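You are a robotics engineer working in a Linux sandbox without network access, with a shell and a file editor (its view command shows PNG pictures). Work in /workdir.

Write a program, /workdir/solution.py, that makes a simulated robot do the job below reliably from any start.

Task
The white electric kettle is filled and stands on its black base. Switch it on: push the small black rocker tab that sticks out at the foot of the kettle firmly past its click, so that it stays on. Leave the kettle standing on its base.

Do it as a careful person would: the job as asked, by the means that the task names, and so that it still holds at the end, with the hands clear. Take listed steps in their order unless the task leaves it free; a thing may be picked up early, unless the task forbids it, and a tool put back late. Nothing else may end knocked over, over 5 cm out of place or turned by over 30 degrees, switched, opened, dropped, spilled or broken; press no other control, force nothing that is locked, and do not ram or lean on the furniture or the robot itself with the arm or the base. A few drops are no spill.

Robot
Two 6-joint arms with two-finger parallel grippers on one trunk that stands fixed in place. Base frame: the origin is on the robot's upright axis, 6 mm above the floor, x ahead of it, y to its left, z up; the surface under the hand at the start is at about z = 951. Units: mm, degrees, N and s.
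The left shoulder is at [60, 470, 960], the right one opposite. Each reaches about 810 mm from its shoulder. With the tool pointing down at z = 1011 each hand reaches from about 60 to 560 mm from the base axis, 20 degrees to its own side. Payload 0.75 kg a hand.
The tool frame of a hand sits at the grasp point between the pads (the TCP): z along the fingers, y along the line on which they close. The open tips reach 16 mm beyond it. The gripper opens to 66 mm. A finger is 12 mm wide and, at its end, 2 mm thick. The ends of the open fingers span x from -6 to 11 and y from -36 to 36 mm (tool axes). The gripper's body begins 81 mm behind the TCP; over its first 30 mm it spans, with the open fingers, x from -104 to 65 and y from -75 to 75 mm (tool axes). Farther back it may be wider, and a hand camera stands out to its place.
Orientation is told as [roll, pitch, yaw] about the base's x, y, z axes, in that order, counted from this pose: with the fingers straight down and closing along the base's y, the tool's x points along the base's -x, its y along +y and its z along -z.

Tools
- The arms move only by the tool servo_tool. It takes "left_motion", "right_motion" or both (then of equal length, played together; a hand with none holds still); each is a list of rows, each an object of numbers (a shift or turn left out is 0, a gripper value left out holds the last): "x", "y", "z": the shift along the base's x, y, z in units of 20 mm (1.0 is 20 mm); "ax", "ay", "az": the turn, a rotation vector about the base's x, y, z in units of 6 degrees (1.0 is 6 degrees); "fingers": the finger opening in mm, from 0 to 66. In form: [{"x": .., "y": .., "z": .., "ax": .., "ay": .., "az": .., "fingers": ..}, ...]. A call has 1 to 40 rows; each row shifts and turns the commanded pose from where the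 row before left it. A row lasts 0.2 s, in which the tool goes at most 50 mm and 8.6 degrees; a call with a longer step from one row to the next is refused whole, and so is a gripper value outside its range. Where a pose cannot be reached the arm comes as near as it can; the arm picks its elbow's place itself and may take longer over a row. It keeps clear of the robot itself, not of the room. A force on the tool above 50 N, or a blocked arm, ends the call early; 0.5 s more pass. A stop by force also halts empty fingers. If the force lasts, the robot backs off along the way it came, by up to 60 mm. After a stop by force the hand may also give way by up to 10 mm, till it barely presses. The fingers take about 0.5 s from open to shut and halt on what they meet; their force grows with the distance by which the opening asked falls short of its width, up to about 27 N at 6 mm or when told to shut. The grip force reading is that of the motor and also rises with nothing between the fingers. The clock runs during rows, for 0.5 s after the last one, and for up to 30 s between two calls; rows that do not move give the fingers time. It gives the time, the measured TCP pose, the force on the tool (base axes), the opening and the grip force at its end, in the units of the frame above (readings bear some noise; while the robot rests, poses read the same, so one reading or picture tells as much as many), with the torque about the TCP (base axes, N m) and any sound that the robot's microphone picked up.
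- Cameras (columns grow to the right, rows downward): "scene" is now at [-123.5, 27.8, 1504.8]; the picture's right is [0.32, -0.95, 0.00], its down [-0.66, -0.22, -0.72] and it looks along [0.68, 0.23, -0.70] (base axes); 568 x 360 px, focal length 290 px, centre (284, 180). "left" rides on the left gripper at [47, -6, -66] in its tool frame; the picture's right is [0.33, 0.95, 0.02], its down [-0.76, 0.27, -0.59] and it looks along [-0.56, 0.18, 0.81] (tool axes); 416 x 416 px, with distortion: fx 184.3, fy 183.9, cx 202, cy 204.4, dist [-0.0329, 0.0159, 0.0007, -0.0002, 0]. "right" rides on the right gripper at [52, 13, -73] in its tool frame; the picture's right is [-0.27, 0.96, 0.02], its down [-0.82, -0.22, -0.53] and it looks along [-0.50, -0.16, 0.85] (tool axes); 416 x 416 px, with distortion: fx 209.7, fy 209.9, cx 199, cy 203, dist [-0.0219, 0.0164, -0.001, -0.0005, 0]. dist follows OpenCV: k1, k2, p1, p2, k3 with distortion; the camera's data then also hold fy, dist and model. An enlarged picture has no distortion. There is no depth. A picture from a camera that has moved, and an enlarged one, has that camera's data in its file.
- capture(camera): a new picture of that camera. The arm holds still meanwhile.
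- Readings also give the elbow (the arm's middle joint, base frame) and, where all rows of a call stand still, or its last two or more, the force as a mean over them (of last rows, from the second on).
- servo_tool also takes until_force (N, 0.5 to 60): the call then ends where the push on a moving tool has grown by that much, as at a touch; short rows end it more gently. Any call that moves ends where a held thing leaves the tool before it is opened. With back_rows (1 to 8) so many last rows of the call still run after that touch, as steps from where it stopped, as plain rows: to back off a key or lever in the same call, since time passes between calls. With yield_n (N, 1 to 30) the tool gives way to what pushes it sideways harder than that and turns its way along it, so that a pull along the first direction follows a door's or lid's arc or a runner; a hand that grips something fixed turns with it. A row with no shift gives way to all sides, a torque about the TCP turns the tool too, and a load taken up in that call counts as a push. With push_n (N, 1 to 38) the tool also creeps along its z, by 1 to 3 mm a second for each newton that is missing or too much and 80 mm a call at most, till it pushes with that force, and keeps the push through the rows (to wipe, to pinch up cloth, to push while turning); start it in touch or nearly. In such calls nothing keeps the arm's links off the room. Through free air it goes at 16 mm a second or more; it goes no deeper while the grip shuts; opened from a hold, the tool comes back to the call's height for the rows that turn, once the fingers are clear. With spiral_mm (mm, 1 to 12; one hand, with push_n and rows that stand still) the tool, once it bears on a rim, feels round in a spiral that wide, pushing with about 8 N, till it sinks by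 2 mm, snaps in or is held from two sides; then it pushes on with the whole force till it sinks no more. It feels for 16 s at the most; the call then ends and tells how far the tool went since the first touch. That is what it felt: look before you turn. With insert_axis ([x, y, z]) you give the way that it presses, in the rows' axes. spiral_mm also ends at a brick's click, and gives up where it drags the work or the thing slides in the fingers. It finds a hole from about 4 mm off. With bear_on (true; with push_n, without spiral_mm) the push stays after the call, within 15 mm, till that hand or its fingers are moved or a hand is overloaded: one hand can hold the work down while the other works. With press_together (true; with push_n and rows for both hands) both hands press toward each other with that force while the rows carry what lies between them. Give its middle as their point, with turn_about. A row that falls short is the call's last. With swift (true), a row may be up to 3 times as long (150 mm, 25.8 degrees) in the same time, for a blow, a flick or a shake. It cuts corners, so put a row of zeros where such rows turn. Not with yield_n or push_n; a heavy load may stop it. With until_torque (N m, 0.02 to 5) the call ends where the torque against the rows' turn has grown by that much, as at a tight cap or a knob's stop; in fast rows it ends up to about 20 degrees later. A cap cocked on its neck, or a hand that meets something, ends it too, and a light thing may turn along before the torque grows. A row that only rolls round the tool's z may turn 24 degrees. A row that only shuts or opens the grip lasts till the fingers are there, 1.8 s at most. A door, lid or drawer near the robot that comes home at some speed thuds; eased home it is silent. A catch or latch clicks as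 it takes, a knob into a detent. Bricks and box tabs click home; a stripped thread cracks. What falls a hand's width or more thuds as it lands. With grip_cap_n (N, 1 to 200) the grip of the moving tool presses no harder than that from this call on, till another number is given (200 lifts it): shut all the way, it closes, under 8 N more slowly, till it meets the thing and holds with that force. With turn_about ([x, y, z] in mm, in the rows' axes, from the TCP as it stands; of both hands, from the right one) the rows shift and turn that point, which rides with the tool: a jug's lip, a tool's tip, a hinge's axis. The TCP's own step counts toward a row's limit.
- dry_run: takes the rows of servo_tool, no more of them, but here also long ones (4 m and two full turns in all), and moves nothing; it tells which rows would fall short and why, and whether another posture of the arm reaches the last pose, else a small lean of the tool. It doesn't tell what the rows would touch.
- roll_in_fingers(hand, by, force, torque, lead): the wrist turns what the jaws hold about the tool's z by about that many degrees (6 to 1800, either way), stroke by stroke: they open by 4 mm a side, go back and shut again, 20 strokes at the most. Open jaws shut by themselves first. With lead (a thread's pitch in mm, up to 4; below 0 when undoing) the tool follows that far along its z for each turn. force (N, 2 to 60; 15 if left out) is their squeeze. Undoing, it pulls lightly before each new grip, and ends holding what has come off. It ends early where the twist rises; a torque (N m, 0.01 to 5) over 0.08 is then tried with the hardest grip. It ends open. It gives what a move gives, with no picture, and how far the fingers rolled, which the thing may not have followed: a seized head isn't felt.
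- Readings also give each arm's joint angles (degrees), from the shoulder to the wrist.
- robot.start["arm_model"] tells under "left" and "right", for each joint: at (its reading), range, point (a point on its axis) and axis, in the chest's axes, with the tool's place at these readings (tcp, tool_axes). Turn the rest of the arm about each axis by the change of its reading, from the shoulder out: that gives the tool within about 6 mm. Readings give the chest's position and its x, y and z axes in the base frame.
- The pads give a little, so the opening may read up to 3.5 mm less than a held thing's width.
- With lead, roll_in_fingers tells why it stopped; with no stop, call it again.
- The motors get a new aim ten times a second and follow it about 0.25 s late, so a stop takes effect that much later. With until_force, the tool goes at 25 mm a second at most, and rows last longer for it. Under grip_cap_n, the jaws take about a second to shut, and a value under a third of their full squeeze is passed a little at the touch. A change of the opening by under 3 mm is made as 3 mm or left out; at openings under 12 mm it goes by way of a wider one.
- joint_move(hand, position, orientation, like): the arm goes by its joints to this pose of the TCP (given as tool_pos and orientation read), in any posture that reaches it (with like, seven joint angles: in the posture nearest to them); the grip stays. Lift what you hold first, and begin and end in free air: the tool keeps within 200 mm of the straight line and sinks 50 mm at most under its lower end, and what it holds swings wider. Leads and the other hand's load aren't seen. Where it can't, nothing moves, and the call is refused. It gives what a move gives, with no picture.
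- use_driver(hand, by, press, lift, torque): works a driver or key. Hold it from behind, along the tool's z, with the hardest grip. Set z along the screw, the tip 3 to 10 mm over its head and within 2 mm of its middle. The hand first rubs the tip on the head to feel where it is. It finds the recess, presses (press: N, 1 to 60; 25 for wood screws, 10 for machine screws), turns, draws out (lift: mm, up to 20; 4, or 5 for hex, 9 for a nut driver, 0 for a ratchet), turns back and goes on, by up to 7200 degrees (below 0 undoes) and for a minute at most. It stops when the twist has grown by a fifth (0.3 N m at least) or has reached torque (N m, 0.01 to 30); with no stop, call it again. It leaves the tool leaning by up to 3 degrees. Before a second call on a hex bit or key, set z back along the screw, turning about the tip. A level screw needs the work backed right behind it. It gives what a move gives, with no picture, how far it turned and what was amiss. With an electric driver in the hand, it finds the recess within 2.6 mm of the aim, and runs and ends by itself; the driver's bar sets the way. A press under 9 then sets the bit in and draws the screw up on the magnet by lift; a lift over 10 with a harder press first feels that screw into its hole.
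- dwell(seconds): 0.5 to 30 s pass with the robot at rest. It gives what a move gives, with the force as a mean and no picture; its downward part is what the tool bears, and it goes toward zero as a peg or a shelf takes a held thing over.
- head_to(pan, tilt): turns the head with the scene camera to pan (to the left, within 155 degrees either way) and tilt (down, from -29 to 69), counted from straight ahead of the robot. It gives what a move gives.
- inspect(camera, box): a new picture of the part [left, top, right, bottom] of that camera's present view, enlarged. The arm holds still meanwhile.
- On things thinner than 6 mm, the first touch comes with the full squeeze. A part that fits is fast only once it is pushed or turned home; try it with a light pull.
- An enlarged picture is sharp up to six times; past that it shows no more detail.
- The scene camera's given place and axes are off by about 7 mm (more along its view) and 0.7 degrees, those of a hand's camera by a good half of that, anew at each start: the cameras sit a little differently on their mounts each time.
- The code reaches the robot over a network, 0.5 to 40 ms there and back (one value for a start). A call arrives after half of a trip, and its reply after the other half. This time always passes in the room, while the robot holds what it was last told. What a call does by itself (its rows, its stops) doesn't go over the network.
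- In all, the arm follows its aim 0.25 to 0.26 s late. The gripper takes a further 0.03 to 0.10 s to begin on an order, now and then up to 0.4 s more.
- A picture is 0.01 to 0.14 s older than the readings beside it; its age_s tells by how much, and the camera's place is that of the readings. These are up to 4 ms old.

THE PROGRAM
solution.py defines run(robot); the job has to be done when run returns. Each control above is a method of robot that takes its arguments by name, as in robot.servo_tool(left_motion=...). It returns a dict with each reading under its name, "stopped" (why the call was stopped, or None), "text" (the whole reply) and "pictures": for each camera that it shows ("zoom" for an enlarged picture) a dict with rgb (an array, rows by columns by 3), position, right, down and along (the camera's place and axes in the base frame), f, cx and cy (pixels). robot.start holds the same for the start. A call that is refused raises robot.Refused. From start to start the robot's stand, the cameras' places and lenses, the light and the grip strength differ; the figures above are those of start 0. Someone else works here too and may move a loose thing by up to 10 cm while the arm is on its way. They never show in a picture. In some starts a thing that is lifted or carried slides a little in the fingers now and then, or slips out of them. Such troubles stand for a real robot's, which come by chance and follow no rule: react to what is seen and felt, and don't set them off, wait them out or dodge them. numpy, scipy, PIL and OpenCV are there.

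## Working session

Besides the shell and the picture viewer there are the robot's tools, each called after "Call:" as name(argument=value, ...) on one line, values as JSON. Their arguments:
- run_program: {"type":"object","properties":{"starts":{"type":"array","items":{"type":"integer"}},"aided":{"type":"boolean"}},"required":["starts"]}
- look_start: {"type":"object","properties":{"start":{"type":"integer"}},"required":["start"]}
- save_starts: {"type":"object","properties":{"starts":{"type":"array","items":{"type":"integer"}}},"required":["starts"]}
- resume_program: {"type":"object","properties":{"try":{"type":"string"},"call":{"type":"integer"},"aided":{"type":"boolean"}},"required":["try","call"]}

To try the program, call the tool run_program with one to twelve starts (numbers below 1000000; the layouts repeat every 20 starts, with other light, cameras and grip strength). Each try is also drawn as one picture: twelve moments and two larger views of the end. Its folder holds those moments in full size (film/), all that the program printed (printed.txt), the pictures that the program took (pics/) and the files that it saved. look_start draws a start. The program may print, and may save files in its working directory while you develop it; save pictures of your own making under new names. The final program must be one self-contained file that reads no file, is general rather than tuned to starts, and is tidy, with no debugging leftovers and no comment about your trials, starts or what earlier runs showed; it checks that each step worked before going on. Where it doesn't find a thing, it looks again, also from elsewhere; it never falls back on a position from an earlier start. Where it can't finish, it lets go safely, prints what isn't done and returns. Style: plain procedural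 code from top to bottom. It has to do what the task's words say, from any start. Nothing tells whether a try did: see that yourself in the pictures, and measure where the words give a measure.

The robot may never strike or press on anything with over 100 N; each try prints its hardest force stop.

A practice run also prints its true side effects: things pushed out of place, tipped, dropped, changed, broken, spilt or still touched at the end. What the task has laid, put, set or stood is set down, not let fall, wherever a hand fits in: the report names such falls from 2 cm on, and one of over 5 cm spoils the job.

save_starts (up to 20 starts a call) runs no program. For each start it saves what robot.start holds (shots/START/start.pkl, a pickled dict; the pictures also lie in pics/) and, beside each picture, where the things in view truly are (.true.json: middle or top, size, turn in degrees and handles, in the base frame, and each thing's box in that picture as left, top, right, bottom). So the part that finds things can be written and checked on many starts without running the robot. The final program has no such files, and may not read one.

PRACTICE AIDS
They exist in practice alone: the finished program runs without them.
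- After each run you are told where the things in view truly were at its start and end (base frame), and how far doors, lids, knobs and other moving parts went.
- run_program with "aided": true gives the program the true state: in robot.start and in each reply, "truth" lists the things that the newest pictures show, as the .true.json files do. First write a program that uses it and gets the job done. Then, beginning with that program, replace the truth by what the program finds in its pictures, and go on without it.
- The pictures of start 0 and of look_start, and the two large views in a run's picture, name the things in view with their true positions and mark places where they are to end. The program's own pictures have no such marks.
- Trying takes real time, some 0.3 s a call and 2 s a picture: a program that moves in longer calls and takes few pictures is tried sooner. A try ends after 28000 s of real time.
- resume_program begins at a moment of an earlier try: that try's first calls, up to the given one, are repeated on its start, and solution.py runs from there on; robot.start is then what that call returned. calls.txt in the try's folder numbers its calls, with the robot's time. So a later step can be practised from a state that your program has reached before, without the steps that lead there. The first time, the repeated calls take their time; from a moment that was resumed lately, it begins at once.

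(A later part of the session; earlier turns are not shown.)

View /workdir/pics/m0.png

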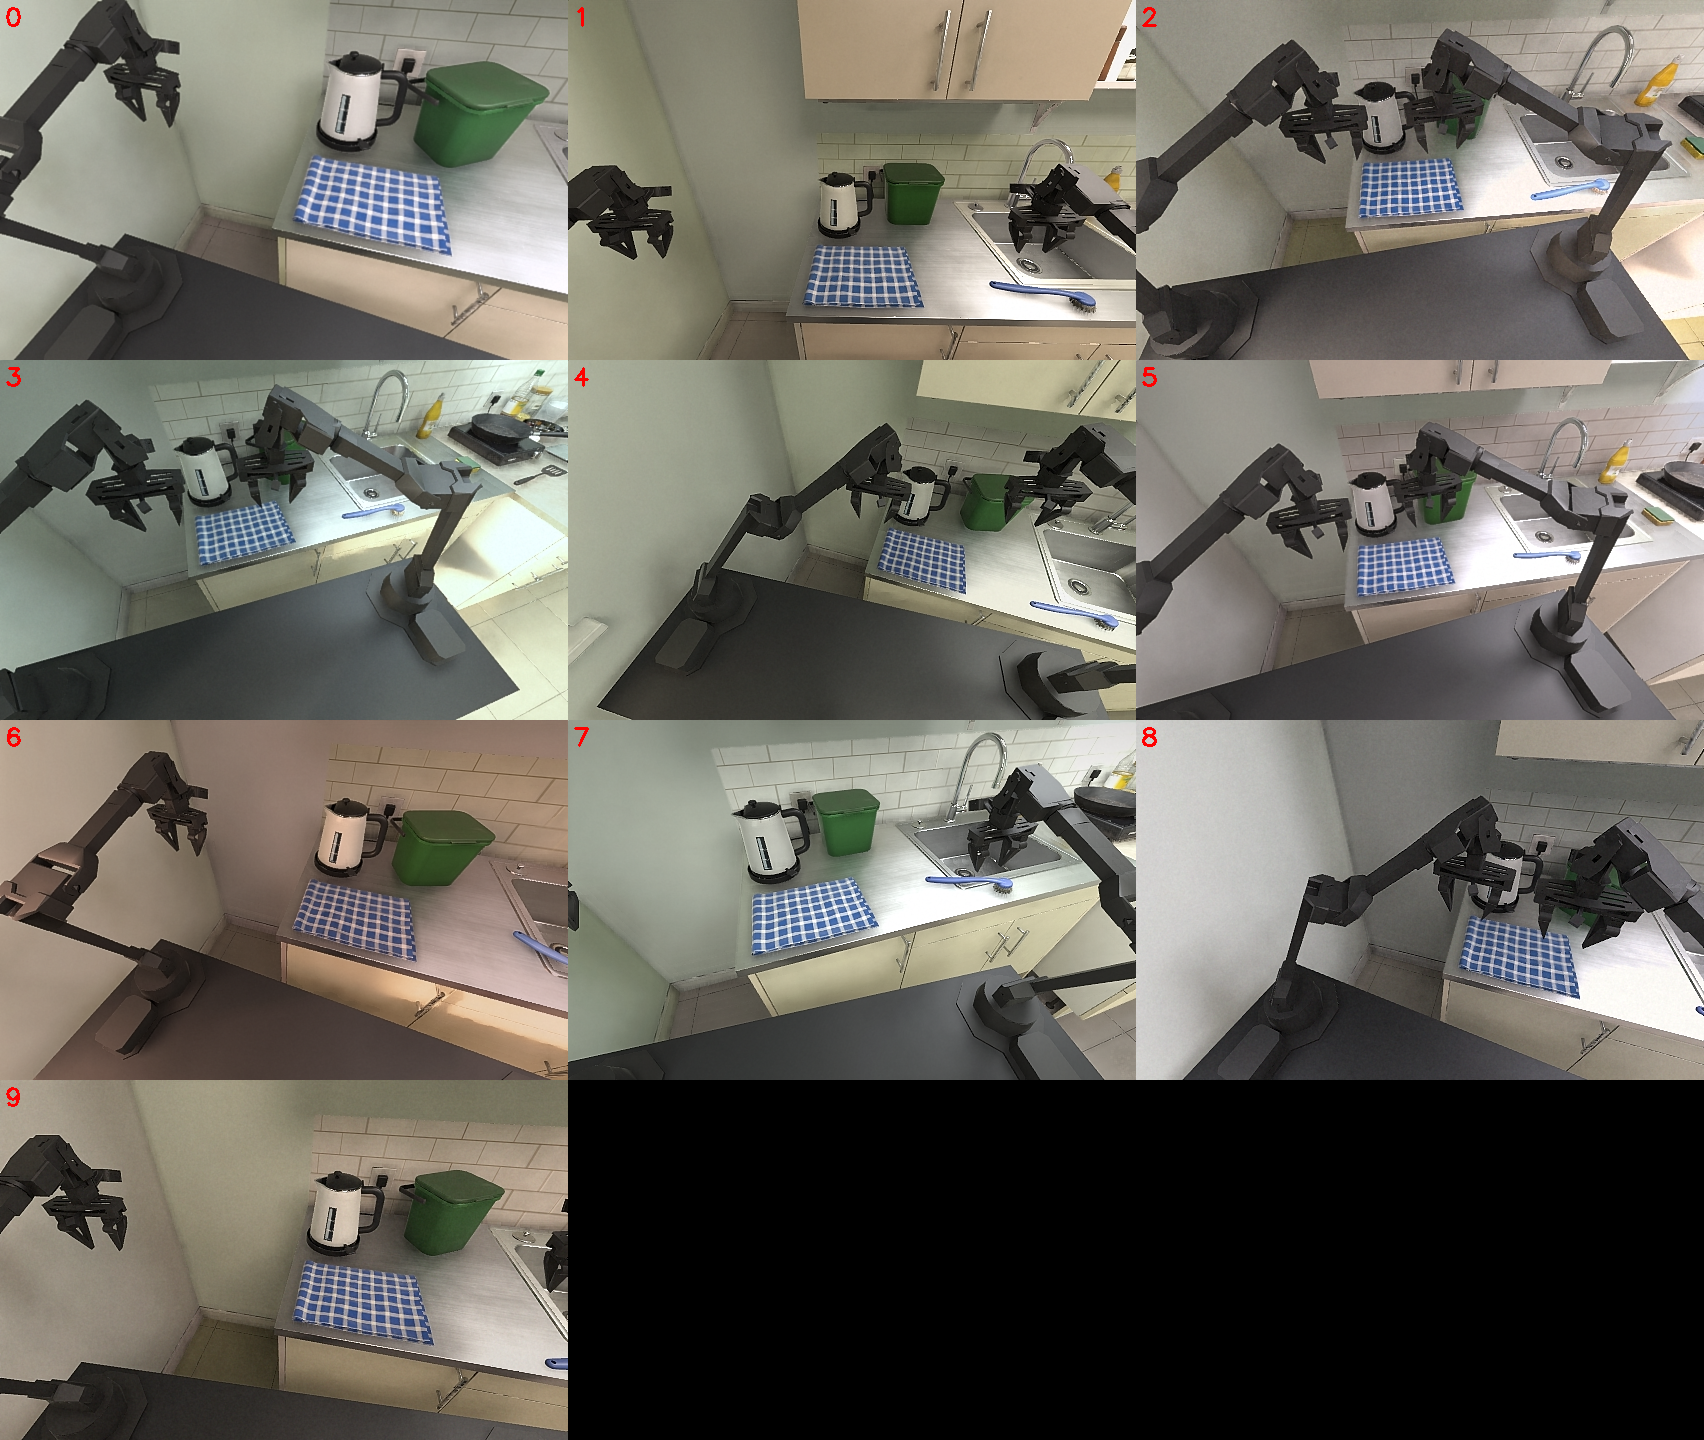

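View /workdir/pics/m1.png

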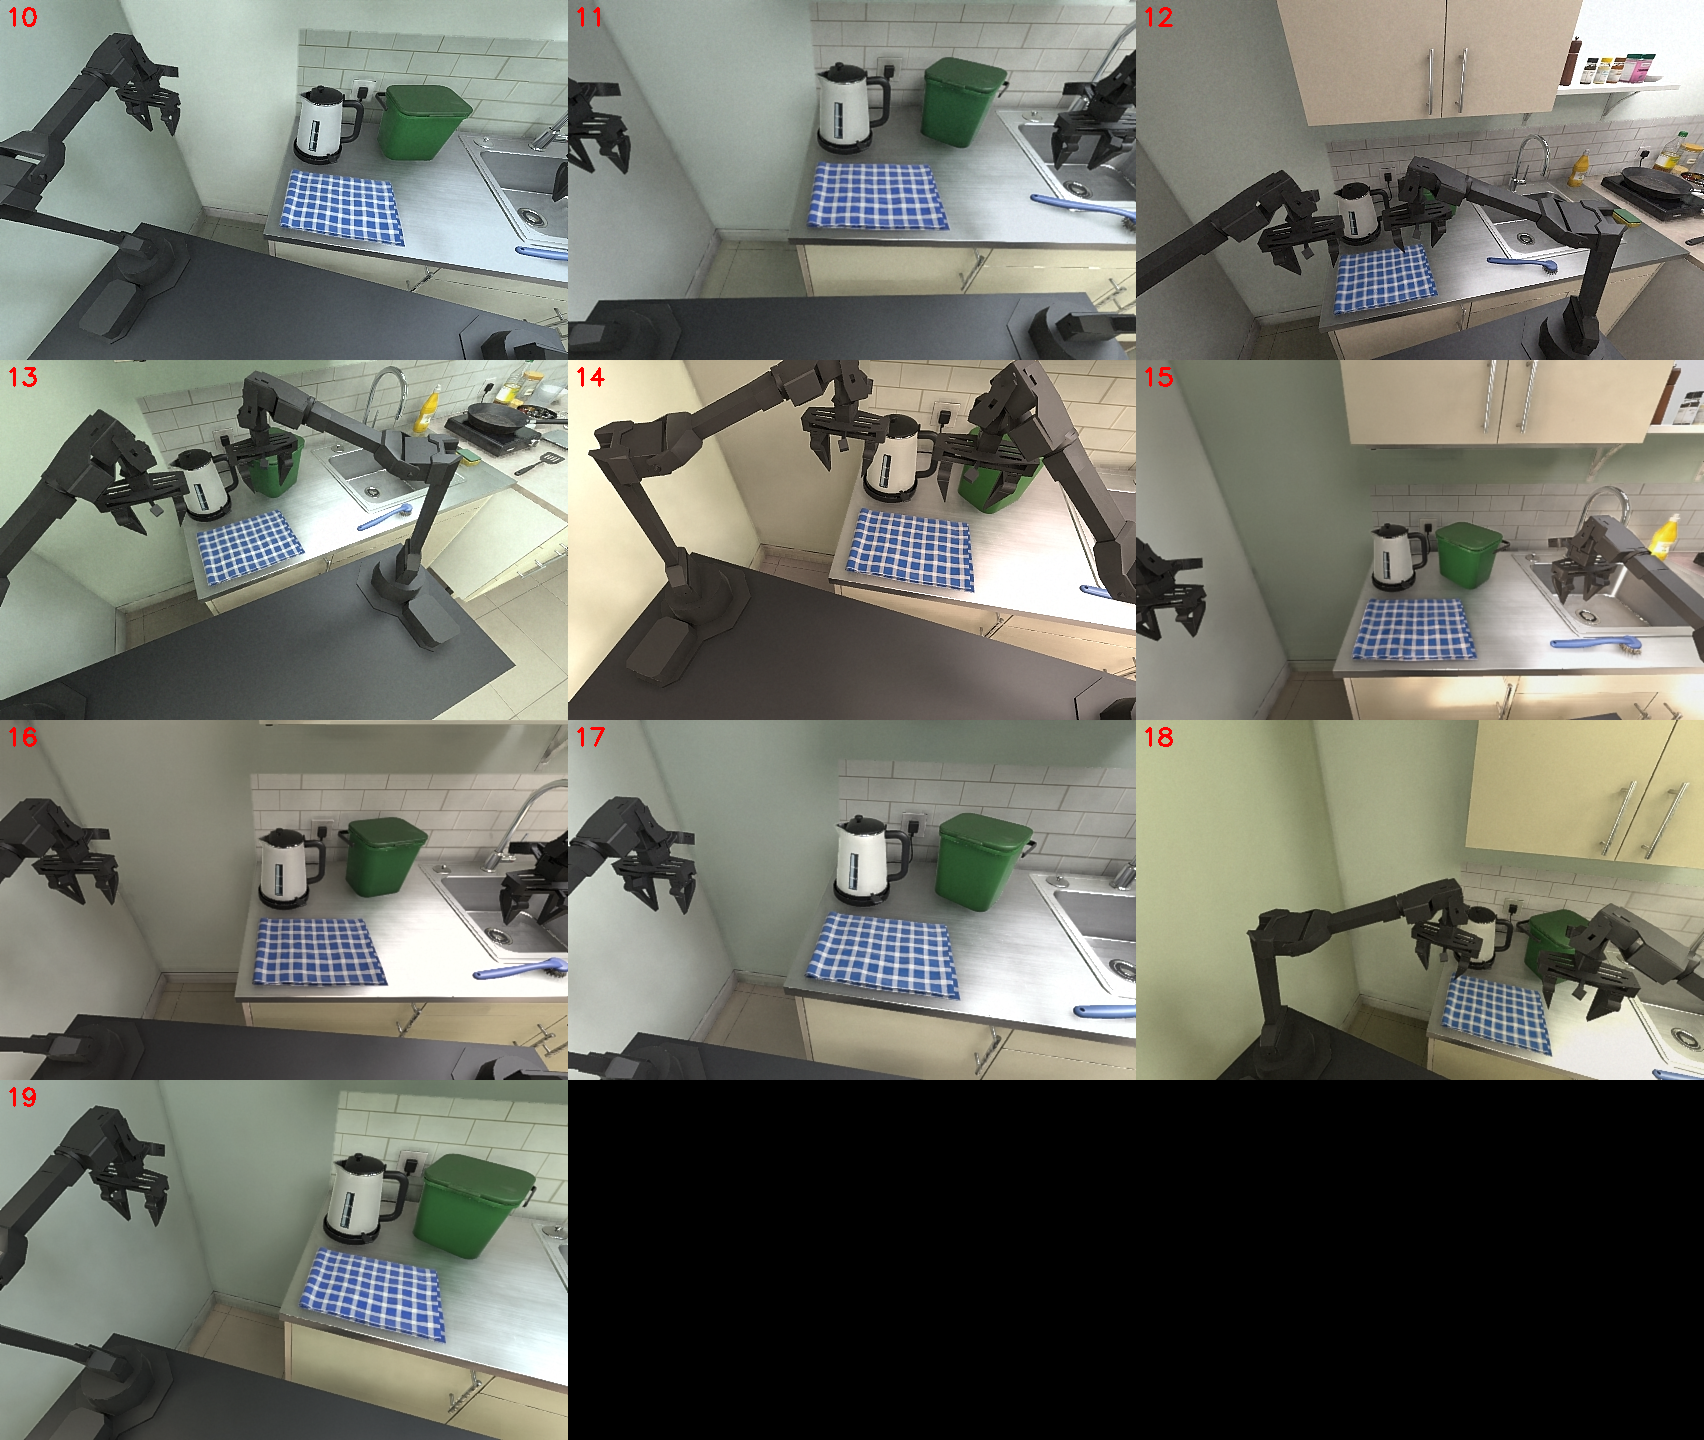

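```bash
cd /workdir; python3 -c "
import pickle,json,numpy as np
np.set_printoptions(precision=2,suppress=True,linewidth=200)
from scipy.spatial.transform import Rotation as R
R0=np.diag([-1,1,-1.])
for i in range(20):
    s=pickle.load(open(f'shots/{i}/start.pkl','rb'))
    t=json.load(open(f'shots/{i}/pics/000_scene.true.json'))['things'][0]
    p=s['pictures']['scene']
    print(i,s['left_tool_pos'],s['left_orientation'],s['right_tool_pos'],s['right_orientation'],s['chest position'],s['head pan, tilt'],p['position'],p['f'],t['handles'])
    for h in ('left','right'):
        Rt=R.from_euler('xyz',s[h+'_orientation'],degrees=True).as_matrix()@R0
        c=s['pictures'][h]
        print('     ',h,Rt.T@(c['position']-s[h+'_tool_pos']),Rt.T@c['right'],Rt.T@c['along'],c['f'],c['cx'],c['cy'],s[h+'_joint angles'],s['arm_model'][h]['point'][1])
"
python3 -c "
import pickle,numpy as np,cv2
for h in ('left','right'):
  ims=[]
  for i in range(12):
    s=pickle.load(open(f'shots/{i}/start.pkl','rb'))
    im=s['pictures'][h]['rgb'][:,:,::-1].copy()
    cv2.putText(im,str(i),(5,25),0,0.8,(0,0,255),2)
    ims.append(im)
  cv2.imwrite(f'pics/m{h}.png',np.vstack([np.hstack(ims[r*4:r*4+4]) for r in range(3)]))
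"
```

```text
0 [300.3, 470.7, 1157.6] [0.0, 0.4, 0.0] [300.1, -470.1, 1157.9] [0.1, 0.4, 0.1] [-0.0, -0.2, 960.1] [18.5, 44.0] [-123.5   27.8 1504.8] 289.5 [[563.0, 31.0, 995.0]]
      left [ 47.67  -5.2  -66.67] [0.33 0.95 0.02] [-0.56  0.18  0.81] 184.3 202.0 204.4 [-0.1, -19.3, 0.0, 90.9, 0.0, 108.8, -0.2] [60.0, 470.0, 0.0]
      right [ 53.29  12.42 -73.71] [-0.27  0.96  0.02] [-0.5  -0.16  0.85] 209.7 199.0 203.0 [-0.1, -19.3, 0.0, 90.9, 0.1, 108.9, -0.2] [60.0, -470.0, 0.0]
1 [300.1, 470.6, 1157.4] [0.0, 0.5, 0.0] [299.9, -470.0, 1157.5] [-0.1, 0.5, 0.2] [0.1, 0.0, 959.9] [-1.2, 25.5] [-107.6   -2.  1535.4] 214.9 [[573.0, -29.0, 990.0]]
      left [ 52.53 -11.2  -72.34] [0.31 0.95 0.05] [-0.52  0.12  0.85] 243.7 215.7 206.1 [-0.2, -19.3, 0.0, 91.0, 0.0, 108.9, -0.2] [60.0, 470.0, 0.0]
      right [ 49.38   6.35 -69.38] [-0.24  0.97 -0.06] [-0.61 -0.1   0.79] 216.9 207.5 198.8 [0.1, -19.3, 0.0, 90.9, -0.1, 108.9, -0.2] [60.0, -470.0, 0.0]
2 [270.4, 106.1, 1142.3] [0.7, 0.3, 0.0] [263.2, -122.3, 1141.9] [-0.7, 0.4, 0.0] [-0.2, 0.1, 959.8] [-9.3, 49.8] [-125.6  -13.3 1496.1] 240.1 [[509.0, -41.0, 917.0]]
      left [ 53.67  -7.54 -70.22] [ 0.25  0.97 -0.05] [-0.55  0.18  0.82] 240.0 203.0 220.5 [60.0, 17.1, 0.0, 50.9, 0.0, 112.8, 59.9] [60.0, 470.0, 0.0]
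      right [ 46.47   6.07 -67.76] [-0.31  0.95 -0.05] [-0.53 -0.13  0.84] 190.4 195.5 211.4 [59.7, 12.6, 0.0, 57.6, 0.1, 110.7, 59.7] [60.0, -470.0, 0.0]
3 [259.2, 132.1, 1155.3] [0.7, 0.3, 0.0] [260.9, -127.9, 1155.2] [-0.7, 0.4, -0.1] [-0.0, -0.1, 960.1] [-16.5, 51.5] [-129.7  -22.9 1493.6] 222.7 [[572.0, -7.0, 931.0]]
      left [ 56.08 -13.02 -71.97] [0.32 0.94 0.04] [-0.51  0.14  0.85] 189.1 196.2 204.5 [59.5, 11.2, 0.0, 56.7, -0.1, 112.8, 59.4] [60.0, 470.0, 0.0]
      right [ 49.52  16.75 -70.77] [-0.26  0.96  0.05] [-0.5  -0.18  0.85] 192.8 209.2 202.0 [59.6, 12.3, 0.0, 55.2, 0.0, 113.3, 59.6] [60.0, -470.0, 0.0]
4 [288.3, 35.6, 1107.2] [0.8, 0.5, -0.1] [343.4, -320.1, 1130.9] [-0.2, 0.4, 0.0] [0.1, -0.0, 960.0] [13.1, 49.4] [-126.3   18.8 1496.7] 214.1 [[529.0, -134.0, 884.0]]
      left [ 55.11 -13.98 -72.62] [0.3  0.95 0.03] [-0.54  0.15  0.83] 208.6 209.2 195.7 [62.2, 38.7, 0.0, 21.3, 0.1, 120.9, 62.1] [60.0, 470.0, 0.0]
      right [ 56.3   13.55 -71.26] [-0.26  0.97 -0.02] [-0.62 -0.15  0.77] 184.7 196.9 206.1 [27.9, -5.6, 0.0, 82.9, 0.0, 103.3, 27.8] [60.0, -470.0, 0.0]
5 [278.9, 79.7, 1132.4] [0.6, 0.4, -0.1] [310.3, -171.0, 1133.4] [-0.5, 0.5, 0.1] [0.1, -0.1, 960.1] [-15.5, 44.1] [-122.3  -23.5 1504.7] 238.1 [[545.0, -97.0, 908.0]]
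      left [ 51.75 -11.48 -67.86] [ 0.21  0.98 -0.01] [-0.62  0.14  0.77] 223.0 207.3 203.9 [60.7, 23.9, 0.0, 42.1, 0.1, 114.8, 60.6] [60.0, 470.0, 0.0]
      right [ 52.37  14.   -68.17] [-0.25  0.97  0.07] [-0.55 -0.2   0.81] 218.2 202.3 211.5 [50.0, 8.9, 0.0, 64.5, 0.1, 107.4, 50.0] [60.0, -470.0, 0.0]
6 [300.4, 470.0, 1157.8] [0.2, 0.4, 0.1] [299.8, -471.0, 1157.4] [-0.1, 0.5, 0.0] [0.1, 0.1, 959.9] [20.2, 45.8] [-125.9   29.8 1502.2] 226.9 [[569.0, 33.0, 991.0]]
      left [ 46.2  -17.38 -67.64] [ 0.14  0.99 -0.01] [-0.63  0.09  0.77] 221.6 204.2 198.5 [0.1, -19.2, 0.0, 90.8, -0.2, 108.9, 0.1] [60.0, 470.0, 0.0]
      right [ 45.1   15.28 -68.34] [-0.23  0.97  0.03] [-0.54 -0.15  0.83] 209.1 211.7 215.7 [-0.1, -19.3, 0.0, 91.0, -0.2, 108.9, -0.2] [60.0, -470.0, 0.0]
7 [299.7, 469.5, 1157.3] [0.0, 0.5, 0.1] [299.9, -470.2, 1157.4] [0.1, 0.4, -0.3] [-0.1, -0.0, 959.9] [-12.7, 42.8] [-120.1  -19.5 1506.6] 232.8 [[570.0, 33.0, 1019.0]]
      left [ 50.74 -18.01 -69.66] [0.3  0.95 0.02] [-0.55  0.16  0.82] 231.3 212.7 210.6 [0.1, -19.3, 0.0, 91.0, 0.0, 108.9, 0.1] [60.0, 470.0, 0.0]
      right [ 48.51   6.37 -67.45] [-0.33  0.94  0.02] [-0.52 -0.2   0.83] 206.3 200.0 210.6 [-0.1, -19.3, 0.0, 91.0, 0.1, 108.8, 0.2] [60.0, -470.0, 0.0]
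8 [278.4, 83.2, 1157.5] [0.6, 0.4, -0.1] [272.2, -100.7, 1158.0] [-0.5, 0.3, 0.0] [-0.1, 0.2, 960.1] [22.5, 40.2] [-122.9   34.8 1510.6] 250.5 [[579.0, -14.0, 933.0]]
      left [ 52.57 -18.44 -71.63] [0.33 0.94 0.06] [-0.52  0.13  0.84] 254.1 197.9 213.8 [60.5, 27.9, 0.0, 29.9, 0.1, 123.0, 60.5] [60.0, 470.0, 0.0]
      right [ 50.16  16.6  -69.19] [-0.29  0.96 -0.04] [-0.53 -0.13  0.84] 232.7 199.0 202.3 [60.1, 20.8, 0.0, 41.7, 0.1, 118.2, 60.0] [60.0, -470.0, 0.0]
9 [299.9, 470.3, 1157.9] [-0.1, 0.4, -0.1] [300.4, -469.6, 1157.4] [0.1, 0.5, 0.2] [0.1, -0.1, 960.1] [7.1, 40.2] [-116.6   11.2 1510.7] 264.2 [[568.0, -109.0, 991.0]]
      left [ 51.14 -14.81 -66.82] [ 0.24  0.97 -0.  ] [-0.55  0.14  0.82] 202.7 210.4 209.2 [-0.1, -19.3, 0.0, 90.9, 0.1, 108.9, -0.2] [60.0, 470.0, 0.0]
      right [ 48.39  15.49 -73.25] [-0.24  0.97  0.02] [-0.54 -0.15  0.83] 200.5 212.1 205.7 [0.0, -19.2, 0.0, 90.9, 0.1, 108.9, -0.2] [60.0, -470.0, 0.0]
10 [299.9, 469.9, 1156.7] [0.0, 0.6, 0.1] [300.3, -470.3, 1157.4] [-0.1, 0.5, -0.1] [-0.0, 0.1, 959.8] [14.5, 44.9] [-122.5   21.8 1503.4] 230.4 [[497.0, 7.0, 984.0]]
      left [ 48.58 -13.22 -72.5 ] [0.34 0.94 0.01] [-0.54  0.18  0.82] 197.5 210.3 209.3 [0.0, -19.2, 0.0, 91.0, 0.0, 108.9, 0.1] [60.0, 470.0, 0.0]
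      right [ 47.41   9.2  -68.01] [-0.23  0.97  0.04] [-0.52 -0.16  0.84] 226.2 209.0 202.5 [0.0, -19.3, 0.0, 90.9, -0.1, 108.9, 0.0] [60.0, -470.0, 0.0]
11 [300.0, 470.5, 1157.5] [0.1, 0.4, 0.1] [300.1, -469.9, 1157.6] [-0.1, 0.5, 0.2] [0.1, -0.1, 959.9] [-1.6, 44.0] [-119.1   -2.4 1504.7] 274.3 [[566.0, -56.0, 1006.0]]
      left [ 53.33 -13.78 -72.95] [0.34 0.94 0.01] [-0.58  0.2   0.79] 191.2 213.2 214.1 [0.0, -19.3, 0.0, 90.9, -0.1, 108.9, -0.1] [60.0, 470.0, 0.0]
      right [ 46.16  16.64 -70.43] [-0.26  0.97  0.03] [-0.55 -0.17  0.82] 183.8 207.5 217.4 [0.1, -19.3, 0.0, 90.9, -0.1, 108.9, -0.2] [60.0, -470.0, 0.0]
12 [270.2, 106.0, 1119.3] [0.7, 0.3, -0.1] [260.4, -128.1, 1120.0] [-0.5, 0.3, 0.2] [-0.1, 0.0, 960.0] [-15.1, 30.5] [-113.1  -25.4 1526.7] 230.2 [[543.0, -29.0, 895.0]]
      left [ 47.04 -13.62 -70.53] [0.26 0.96 0.06] [-0.57  0.1   0.82] 227.0 213.3 203.5 [60.0, 15.0, 0.0, 58.6, 0.0, 107.1, 59.9] [60.0, 470.0, 0.0]
      right [ 49.71  13.88 -68.16] [-0.31  0.95 -0.07] [-0.61 -0.15  0.78] 230.0 216.6 205.2 [59.6, 9.3, 0.0, 66.5, 0.0, 104.8, 59.4] [60.0, -470.0, 0.0]
13 [280.0, 75.7, 1128.1] [0.7, 0.5, -0.2] [311.7, -168.3, 1128.0] [-0.7, 0.5, 0.0] [-0.1, -0.1, 960.0] [-23.3, 51.5] [-132.9  -31.8 1493.7] 233.2 [[501.0, -81.0, 904.0]]
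      left [ 52.23 -19.64 -68.59] [0.21 0.98 0.03] [-0.57  0.1   0.82] 205.7 207.6 212.0 [60.8, 24.8, 0.0, 41.6, 0.2, 114.6, 60.6] [60.0, 470.0, 0.0]
      right [ 58.94   9.11 -73.01] [-0.26  0.96  0.07] [-0.51 -0.2   0.84] 192.2 206.8 203.0 [50.2, 9.3, 0.0, 65.0, -0.1, 106.6, 50.2] [60.0, -470.0, 0.0]
14 [306.0, 180.2, 1136.3] [0.6, 0.4, 0.0] [285.0, -55.9, 1135.3] [-0.7, 0.4, 0.1] [0.1, 0.1, 960.0] [18.1, 52.3] [-131.1   24.8 1492.6] 287.4 [[491.0, 62.0, 911.0]]
      left [ 49.2  -14.74 -72.22] [0.31 0.95 0.07] [-0.61  0.15  0.78] 211.8 217.0 206.6 [49.7, 6.8, 0.0, 66.7, 0.0, 107.2, 49.6] [60.0, 470.0, 0.0]
      right [ 57.09  10.21 -72.73] [-0.18  0.98  0.03] [-0.62 -0.14  0.77] 259.1 220.5 200.6 [61.5, 36.8, 0.0, 18.5, 0.1, 125.5, 61.4] [60.0, -470.0, 0.0]
15 [300.2, 469.3, 1157.4] [0.1, 0.5, 0.1] [299.8, -470.1, 1157.5] [0.0, 0.4, 0.1] [-0.0, 0.1, 960.0] [-7.8, 25.4] [-108.5  -13.6 1535.5] 216.5 [[592.0, -46.0, 1014.0]]
      left [ 50.94  -9.19 -71.77] [0.32 0.94 0.06] [-0.59  0.15  0.8 ] 237.4 215.7 210.2 [0.2, -19.3, 0.0, 90.9, -0.1, 108.8, 0.2] [60.0, 470.0, 0.0]
      right [ 50.27  14.19 -70.65] [-0.19  0.98  0.  ] [-0.52 -0.11  0.85] 184.1 203.8 205.6 [-0.1, -19.3, 0.0, 91.0, 0.0, 108.8, -0.2] [60.0, -470.0, 0.0]
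16 [299.9, 470.5, 1157.8] [0.1, 0.5, -0.1] [299.8, -469.8, 1157.6] [0.1, 0.5, -0.2] [-0.2, -0.1, 960.1] [4.3, 39.5] [-115.6    6.8 1511.9] 246.4 [[511.0, -9.0, 994.0]]
      left [ 49.19 -17.66 -70.7 ] [ 0.27  0.96 -0.01] [-0.54  0.16  0.83] 205.0 219.1 197.3 [-0.1, -19.3, 0.0, 90.9, -0.1, 108.9, -0.3] [60.0, 470.0, 0.0]
      right [ 53.46  13.04 -69.91] [-0.23  0.97  0.06] [-0.53 -0.18  0.83] 200.2 203.6 208.0 [0.0, -19.3, 0.0, 90.9, 0.1, 108.9, 0.2] [60.0, -470.0, 0.0]
17 [300.5, 470.2, 1157.4] [0.0, 0.5, 0.1] [299.9, -470.3, 1157.7] [-0.1, 0.4, -0.2] [-0.1, 0.1, 959.9] [8.8, 36.5] [-114.2   14.3 1516.8] 277.8 [[573.0, 44.0, 1023.0]]
      left [ 52.34 -19.51 -69.45] [ 0.21  0.98 -0.06] [-0.61  0.18  0.77] 211.8 215.1 195.5 [0.0, -19.2, 0.0, 90.9, 0.0, 108.9, 0.0] [60.0, 470.0, 0.0]
      right [ 53.37  16.89 -73.26] [-0.33  0.94 -0.01] [-0.57 -0.19  0.8 ] 225.9 203.4 200.1 [0.0, -19.3, 0.0, 90.9, -0.1, 108.9, 0.2] [60.0, -470.0, 0.0]
18 [262.8, 123.8, 1107.3] [0.6, 0.3, 0.0] [263.3, -122.1, 1107.9] [-0.6, 0.1, 0.0] [-0.2, -0.1, 960.0] [22.0, 30.8] [-116.9   36.4 1526.2] 238.3 [[549.0, 31.0, 882.0]]
      left [ 49.98 -16.84 -72.42] [ 0.3   0.95 -0.04] [-0.53  0.2   0.82] 187.8 203.5 220.5 [59.7, 9.9, 0.0, 68.2, 0.0, 102.6, 59.6] [60.0, 470.0, 0.0]
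      right [ 49.02   6.29 -67.68] [-0.27  0.96 -0.03] [-0.61 -0.15  0.78] 216.7 200.7 214.2 [59.8, 10.2, 0.0, 67.7, -0.1, 102.7, 59.7] [60.0, -470.0, 0.0]
19 [300.2, 469.5, 1157.2] [0.0, 0.5, 0.1] [300.2, -470.4, 1157.7] [-0.2, 0.4, 0.1] [0.1, 0.1, 960.1] [16.1, 42.5] [-121.2   24.8 1507.1] 286.6 [[585.0, -27.0, 979.0]]
      left [ 49.01  -9.22 -68.27] [ 0.35  0.94 -0.01] [-0.56  0.22  0.8 ] 204.0 205.6 198.7 [0.1, -19.2, 0.0, 91.0, 0.0, 108.8, 0.1] [60.0, 470.0, 0.0]
      right [ 47.36  11.64 -68.61] [-0.21  0.98  0.06] [-0.55 -0.17  0.82] 205.8 204.6 211.2 [0.1, -19.3, 0.0, 90.9, -0.2, 108.9, -0.2] [60.0, -470.0, 0.0]
```

View /workdir/pics/mright.png

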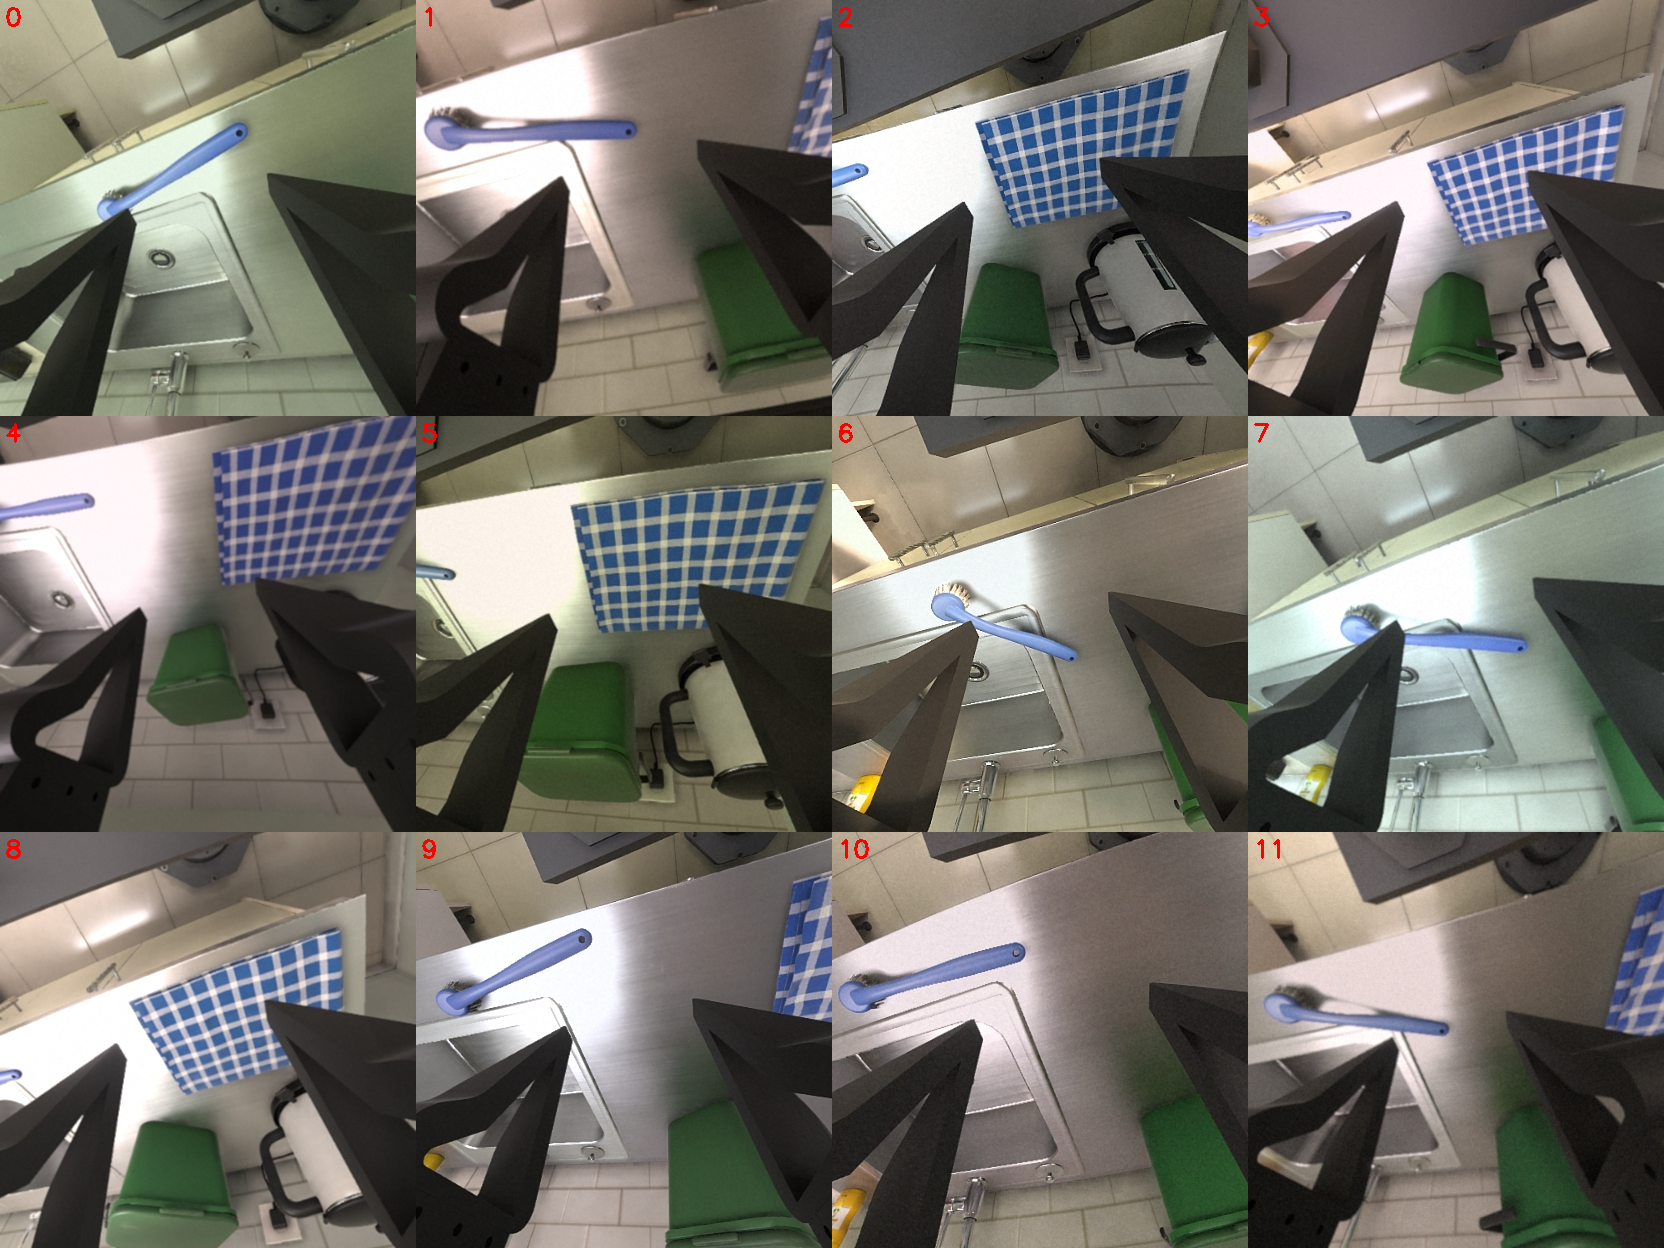

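```bash
cd /workdir; cat > solution.py <<'EOF'
import numpy as np, pickle, cv2
def proj(p,X):
    d=np.array(X,float)-p['position']; z=d@p['along']
    return np.array([p['cx']+p['f']*(d@p['right'])/z,p['cy']+p['f']*(d@p['down'])/z])
def run(robot):
    s=robot.start
    print(s['truth'])
    t=s['truth']
    t=t['things'] if isinstance(t,dict) else t
    sw=[x for x in t if x['name']=='kettle switch'][0]
    p=s['pictures']['scene']
    u=proj(p,sw['centre'])
    out=[]
    for box in ([u[0]-75,u[1]-100,u[0]+55,u[1]+30],[u[0]-55,u[1]-35,u[0]+25,u[1]+25],[u[0]-20,u[1]-15,u[0]+20,u[1]+15]):
        r=robot.inspect(camera='scene',box=[int(b) for b in box])
        print(r['text']); print({k:{a:(b if a!='rgb' else b.shape) for a,b in v.items()} for k,v in r['pictures'].items()})
        print(r.keys())
    r=robot.head_to(pan=0,tilt=33)
    print(r['text'],r['pictures'].keys(),r['truth'])
    r=robot.dry_run(right_motion=[{'x':10,'y':22,'z':-5,'ay':-7}])
    print(r)
    r=robot.servo_tool(right_motion=[{'fingers':0}],left_motion=[{'fingers':0}])
    print(r['text'],r['pictures'].keys())
    r=robot.inspect(camera='right',box=[130,100,290,260])
    print(r['text']); print({k:{a:(b if a!='rgb' else b.shape) for a,b in v.items()} for k,v in r['pictures'].items()})
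EOF
```

```text
(no output)
```

Call:
run_program(starts=[0], aided=true)

```text
start 0: the program ran to its end; ended at 2 s after 7 calls; force stops 0; side effects: none; picture: runs/002_start0/film.png
truly, at the start (base frame, mm): kettle switch middle [568.0, 34.0, 991.0], turned to 0.0 degrees (shut 0.0, open 14.0); dish brush middle [345.0, -560.0, 973.0], turned -77.0 degrees
truly, at the end (base frame, mm): kettle switch middle [568.0, 34.0, 991.0], turned to 0.0 degrees (shut 0.0, open 14.0); dish brush middle [345.0, -560.0, 973.0], turned -77.0 degrees
truly, parts that move: kettle switch turns from 0 (shut) to 14 (open) degrees: 0 at the start, 0 to 0 on the way, 0 at the end
ontact_force: [-1.0, 0.7, -1.1]
right_moment: [-0.1, -0.28, -0.05]
right_gripper_width: 66.1
right_gripper_force: 0.1
right_joint angles: [-0.2, -19.3, 0.0, 90.9, 0.2, 108.9, -0.2]
right_elbow: [17.1, -470.3, 1263.0]
chest position: [-0.0, -0.2, 960.1]
chest axes: [[1.0, 0.0, 0.0], [0.0, 1.0, 0.0], [0.0, 0.0, 1.0]]
head pan, tilt: [0.1, 33.1] dict_keys([]) [{'name': 'kettle switch', 'centre': [568.0, 34.0, 991.0], 'handles': [[563.0, 31.0, 995.0]], 'moves': 'turns', 'axis': [0.55, -0.83, 0.0], 'pivot': [602.0, 56.0, 991.0], 'now': 0.0, 'shut_open': [0.0, 14.0]}, {'name': 'dish brush', 'centre': [345.0, -560.0, 973.0], 'size': [247.0, 49.0, 44.0], 'yaw': -77.0, 'tilt': 0, 'foot_top_z': [951.0, 994.0], 'handles': [[329.0, -497.0, 965.0]]}]
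{'stopped': None, 'text': 'every row is in reach', 'every row is in reach': '', 'truth': [{'name': 'kettle switch', 'centre': [568.0, 34.0, 991.0], 'handles': [[563.0, 31.0, 995.0]], 'moves': 'turns', 'axis': [0.55, -0.83, 0.0], 'pivot': [602.0, 56.0, 991.0], 'now': 0.0, 'shut_open': [0.0, 14.0]}, {'name': 'dish brush', 'centre': [345.0, -560.0, 973.0], 'size': [247.0, 49.0, 44.0], 'yaw': -77.0, 'tilt': 0, 'foot_top_z': [951.0, 994.0], 'handles': [[329.0, -497.0, 965.0]]}], 'pictures': {}}
t: 2.5
left_tool_pos: [300.3, 470.7, 1157.6]
left_orientation: [0.1, 0.4, 0.0]
left_contact_force: [0.1, -0.3, -1.1]
left_mean force: [-0.48, 0.29, -1.26]
left_moment: [-0.01, -0.22, -0.04]
left_gripper_width: 0.0
left_gripper_force: 21.3
left_joint angles: [-0.1, -19.3, 0.0, 90.9, -0.1, 108.8, -0.2]
left_elbow: [17.3, 469.9, 1263.1]
right_tool_pos: [300.1, -470.1, 1157.9]
right_orientation: [0.2, 0.4, 0.1]
right_contact_force: [-0.9, 0.1, -2.2]
right_mean force: [-0.9, 0.44, -2.07]
right_moment: [-0.03, -0.26, -0.05]
right_gripper_width: 0.0
right_gripper_force: 19.9
right_joint angles: [-0.2, -19.3, 0.0, 90.9, 0.2, 108.9, -0.2]
right_elbow: [17.1, -470.3, 1263.0]
left joints allow a turn about the tool's z of: [170.0, -170.0]
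right joints allow a turn about the tool's z of: [170.0, -170.0]
chest position: [-0.0, -0.2, 960.1]
chest axes: [[1.0, 0.0, 0.0], [0.0, 1.0, 0.0], [0.0, 0.0, 1.0]]
head pan, tilt: [0.1, 33.0] dict_keys([])
2.59 times; it has an f, cx and cy of its own
{'zoom': {'position': array([ 247.3, -458. , 1232. ]), 'right': array([ 0.2717,  0.9623, -0.0167]), 'down': array([ 0.8238, -0.2236,  0.5208]), 'along': array([ 0.4974, -0.1554, -0.8535]), 'f': 542.6, 'cx': 179.0, 'cy': 267.5, 'age_s': 0.032, 'rgb': (416, 416, 3)}}
```

```bash
cd /workdir; ls -R runs/002_start0; cat runs/002_start0/calls.txt; head -c 2500 runs/002_start0/printed.txt; python3 -c "
import cv2,glob,numpy as np
fs=sorted(glob.glob('runs/002_start0/pics/*zoom*.png'))
ims=[cv2.imread(f) for f in fs]
print([i.shape for i in ims])
ims=[cv2.resize(i,None,fx=720/i.shape[0],fy=720/i.shape[0],interpolation=cv2.INTER_CUBIC) for i in ims]
W=max(ims[0].shape[1]+ims[1].shape[1],ims[2].shape[1]+ims[3].shape[1])
o=np.zeros((1440,W,3),np.uint8)
a=np.hstack(ims[:2]);b=np.hstack(ims[2:4])
o[:720,:a.shape[1]]=a;o[720:,:b.shape[1]]=b
cv2.imwrite('pics/z.png',o)
"
```

```text
runs/002_start0:
calls.txt
film
film.png
pics
printed.txt
solution.py

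runs/002_start0/film:
00_0s.png
01_0s.png
02_0s.png
03_0s.png
04_0s.png
05_0s.png
06_2s.png
07_2s.png
08_2s.png
09_2s.png
10_2s.png
11_2s.png

runs/002_start0/pics:
000_left.json
000_left.png
000_right.json
000_right.png
000_scene.json
000_scene.png
001_zoom.json
001_zoom.png
002_zoom.json
002_zoom.png
003_zoom.json
003_zoom.png
007_zoom.json
007_zoom.png
1 0.0 s inspect
2 0.1 s inspect
3 0.1 s inspect
4 1.3 s head_to
5 1.3 s dry_run
6 2.5 s servo_tool
7 2.5 s inspect
[{'name': 'kettle switch', 'centre': [568.0, 34.0, 991.0], 'handles': [[563.0, 31.0, 995.0]], 'moves': 'turns', 'axis': [0.55, -0.83, 0.0], 'pivot': [602.0, 56.0, 991.0], 'now': 0.0, 'shut_open': [0.0, 14.0]}, {'name': 'dish brush', 'centre': [345.0, -560.0, 973.0], 'size': [247.0, 49.0, 44.0], 'yaw': -77.0, 'tilt': 0, 'foot_top_z': [951.0, 994.0], 'handles': [[329.0, -497.0, 965.0]]}]
2.77 times; it has an f, cx and cy of its own
{'zoom': {'position': array([-123.5,   27.8, 1504.8]), 'right': array([ 0.3168, -0.9485,  0.    ]), 'down': array([-0.6593, -0.2202, -0.7189]), 'along': array([ 0.6819,  0.2278, -0.6951]), 'f': 801.8, 'cx': 106.8, 'cy': 362.8, 'age_s': 0.019, 'rgb': (360, 568, 3)}}
dict_keys(['stopped', 'text', '2.77 times; it has an f, cx and cy of its own', 'truth', 'pictures'])
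6.00 times; it has an f, cx and cy of its own
{'zoom': {'position': array([-123.5,   27.8, 1504.8]), 'right': array([ 0.3168, -0.9485,  0.    ]), 'down': array([-0.6593, -0.2202, -0.7189]), 'along': array([ 0.6819,  0.2278, -0.6951]), 'f': 1737.2, 'cx': -70.0, 'cy': 396.0, 'age_s': 0.016, 'rgb': (360, 568, 3)}}
dict_keys(['stopped', 'text', '6.00 times; it has an f, cx and cy of its own', 'truth', 'pictures'])
12.00 times; it has an f, cx and cy of its own
{'zoom': {'position': array([-123.5,   27.8, 1504.8]), 'right': array([ 0.3168, -0.9485,  0.    ]), 'down': array([-0.6593, -0.2202, -0.7189]), 'along': array([ 0.6819,  0.2278, -0.6951]), 'f': 3474.4, 'cx': -604.0, 'cy': 552.0, 'age_s': 0.046, 'rgb': (360, 568, 3)}}
dict_keys(['stopped', 'text', '12.00 times; it has an f, cx and cy of its own', 'truth', 'pictures'])
t: 1.3
left_tool_pos: [300.3, 470.7, 1157.6]
left_orientation: [0.1, 0.4, 0.0]
left_contact_force: [-1.1, 1.5, -1.9]
left_moment: [-0.12, -0.28, -0.08]
left_gripper_width: 66.1
left_gripper_force: 0.0
left_joint angles: [-0.1, -19.3, 0.0, 90.9, -0.1, 108.8, -0.2]
left_elbow: [17.3, 469.9, 1263.1]
right_tool_pos: [300.1, -470.1, 1157.9]
right_orientation: [0.2, 0.4, 0.1]
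right_contact_force: [-1.0, 0.7, -1.1]
right_moment: [-0.1, -0.28, -0.05]
right_gripper_width: 66.1
right_gripper_force: 0.1
right_joint angles: [-0.2, -19.3, 0.0, 90.9, 0.2, 108.9, -0.2]
right_elbow: [17.1, -470.3, 1263.0]
chest position: [-0.0, -0.2, 960.1]
chest axes: [[1.0, 0.0, 0.0], [0.0, 1.0, 0.0], [0.0, 0.0, 1.0]]
head pan, tilt: [0.1, 33.1] dict_keys([]) [{'name': 'kettle switch', 'centre': [568.0, 34.0, 991.0], 'handles': [[563.0, 31.0, 995.0]], 'moves': 'turns', 'axis': [0.55, -[(360, 568, 3), (360, 568, 3), (360, 568, 3), (416, 416, 3)]
```

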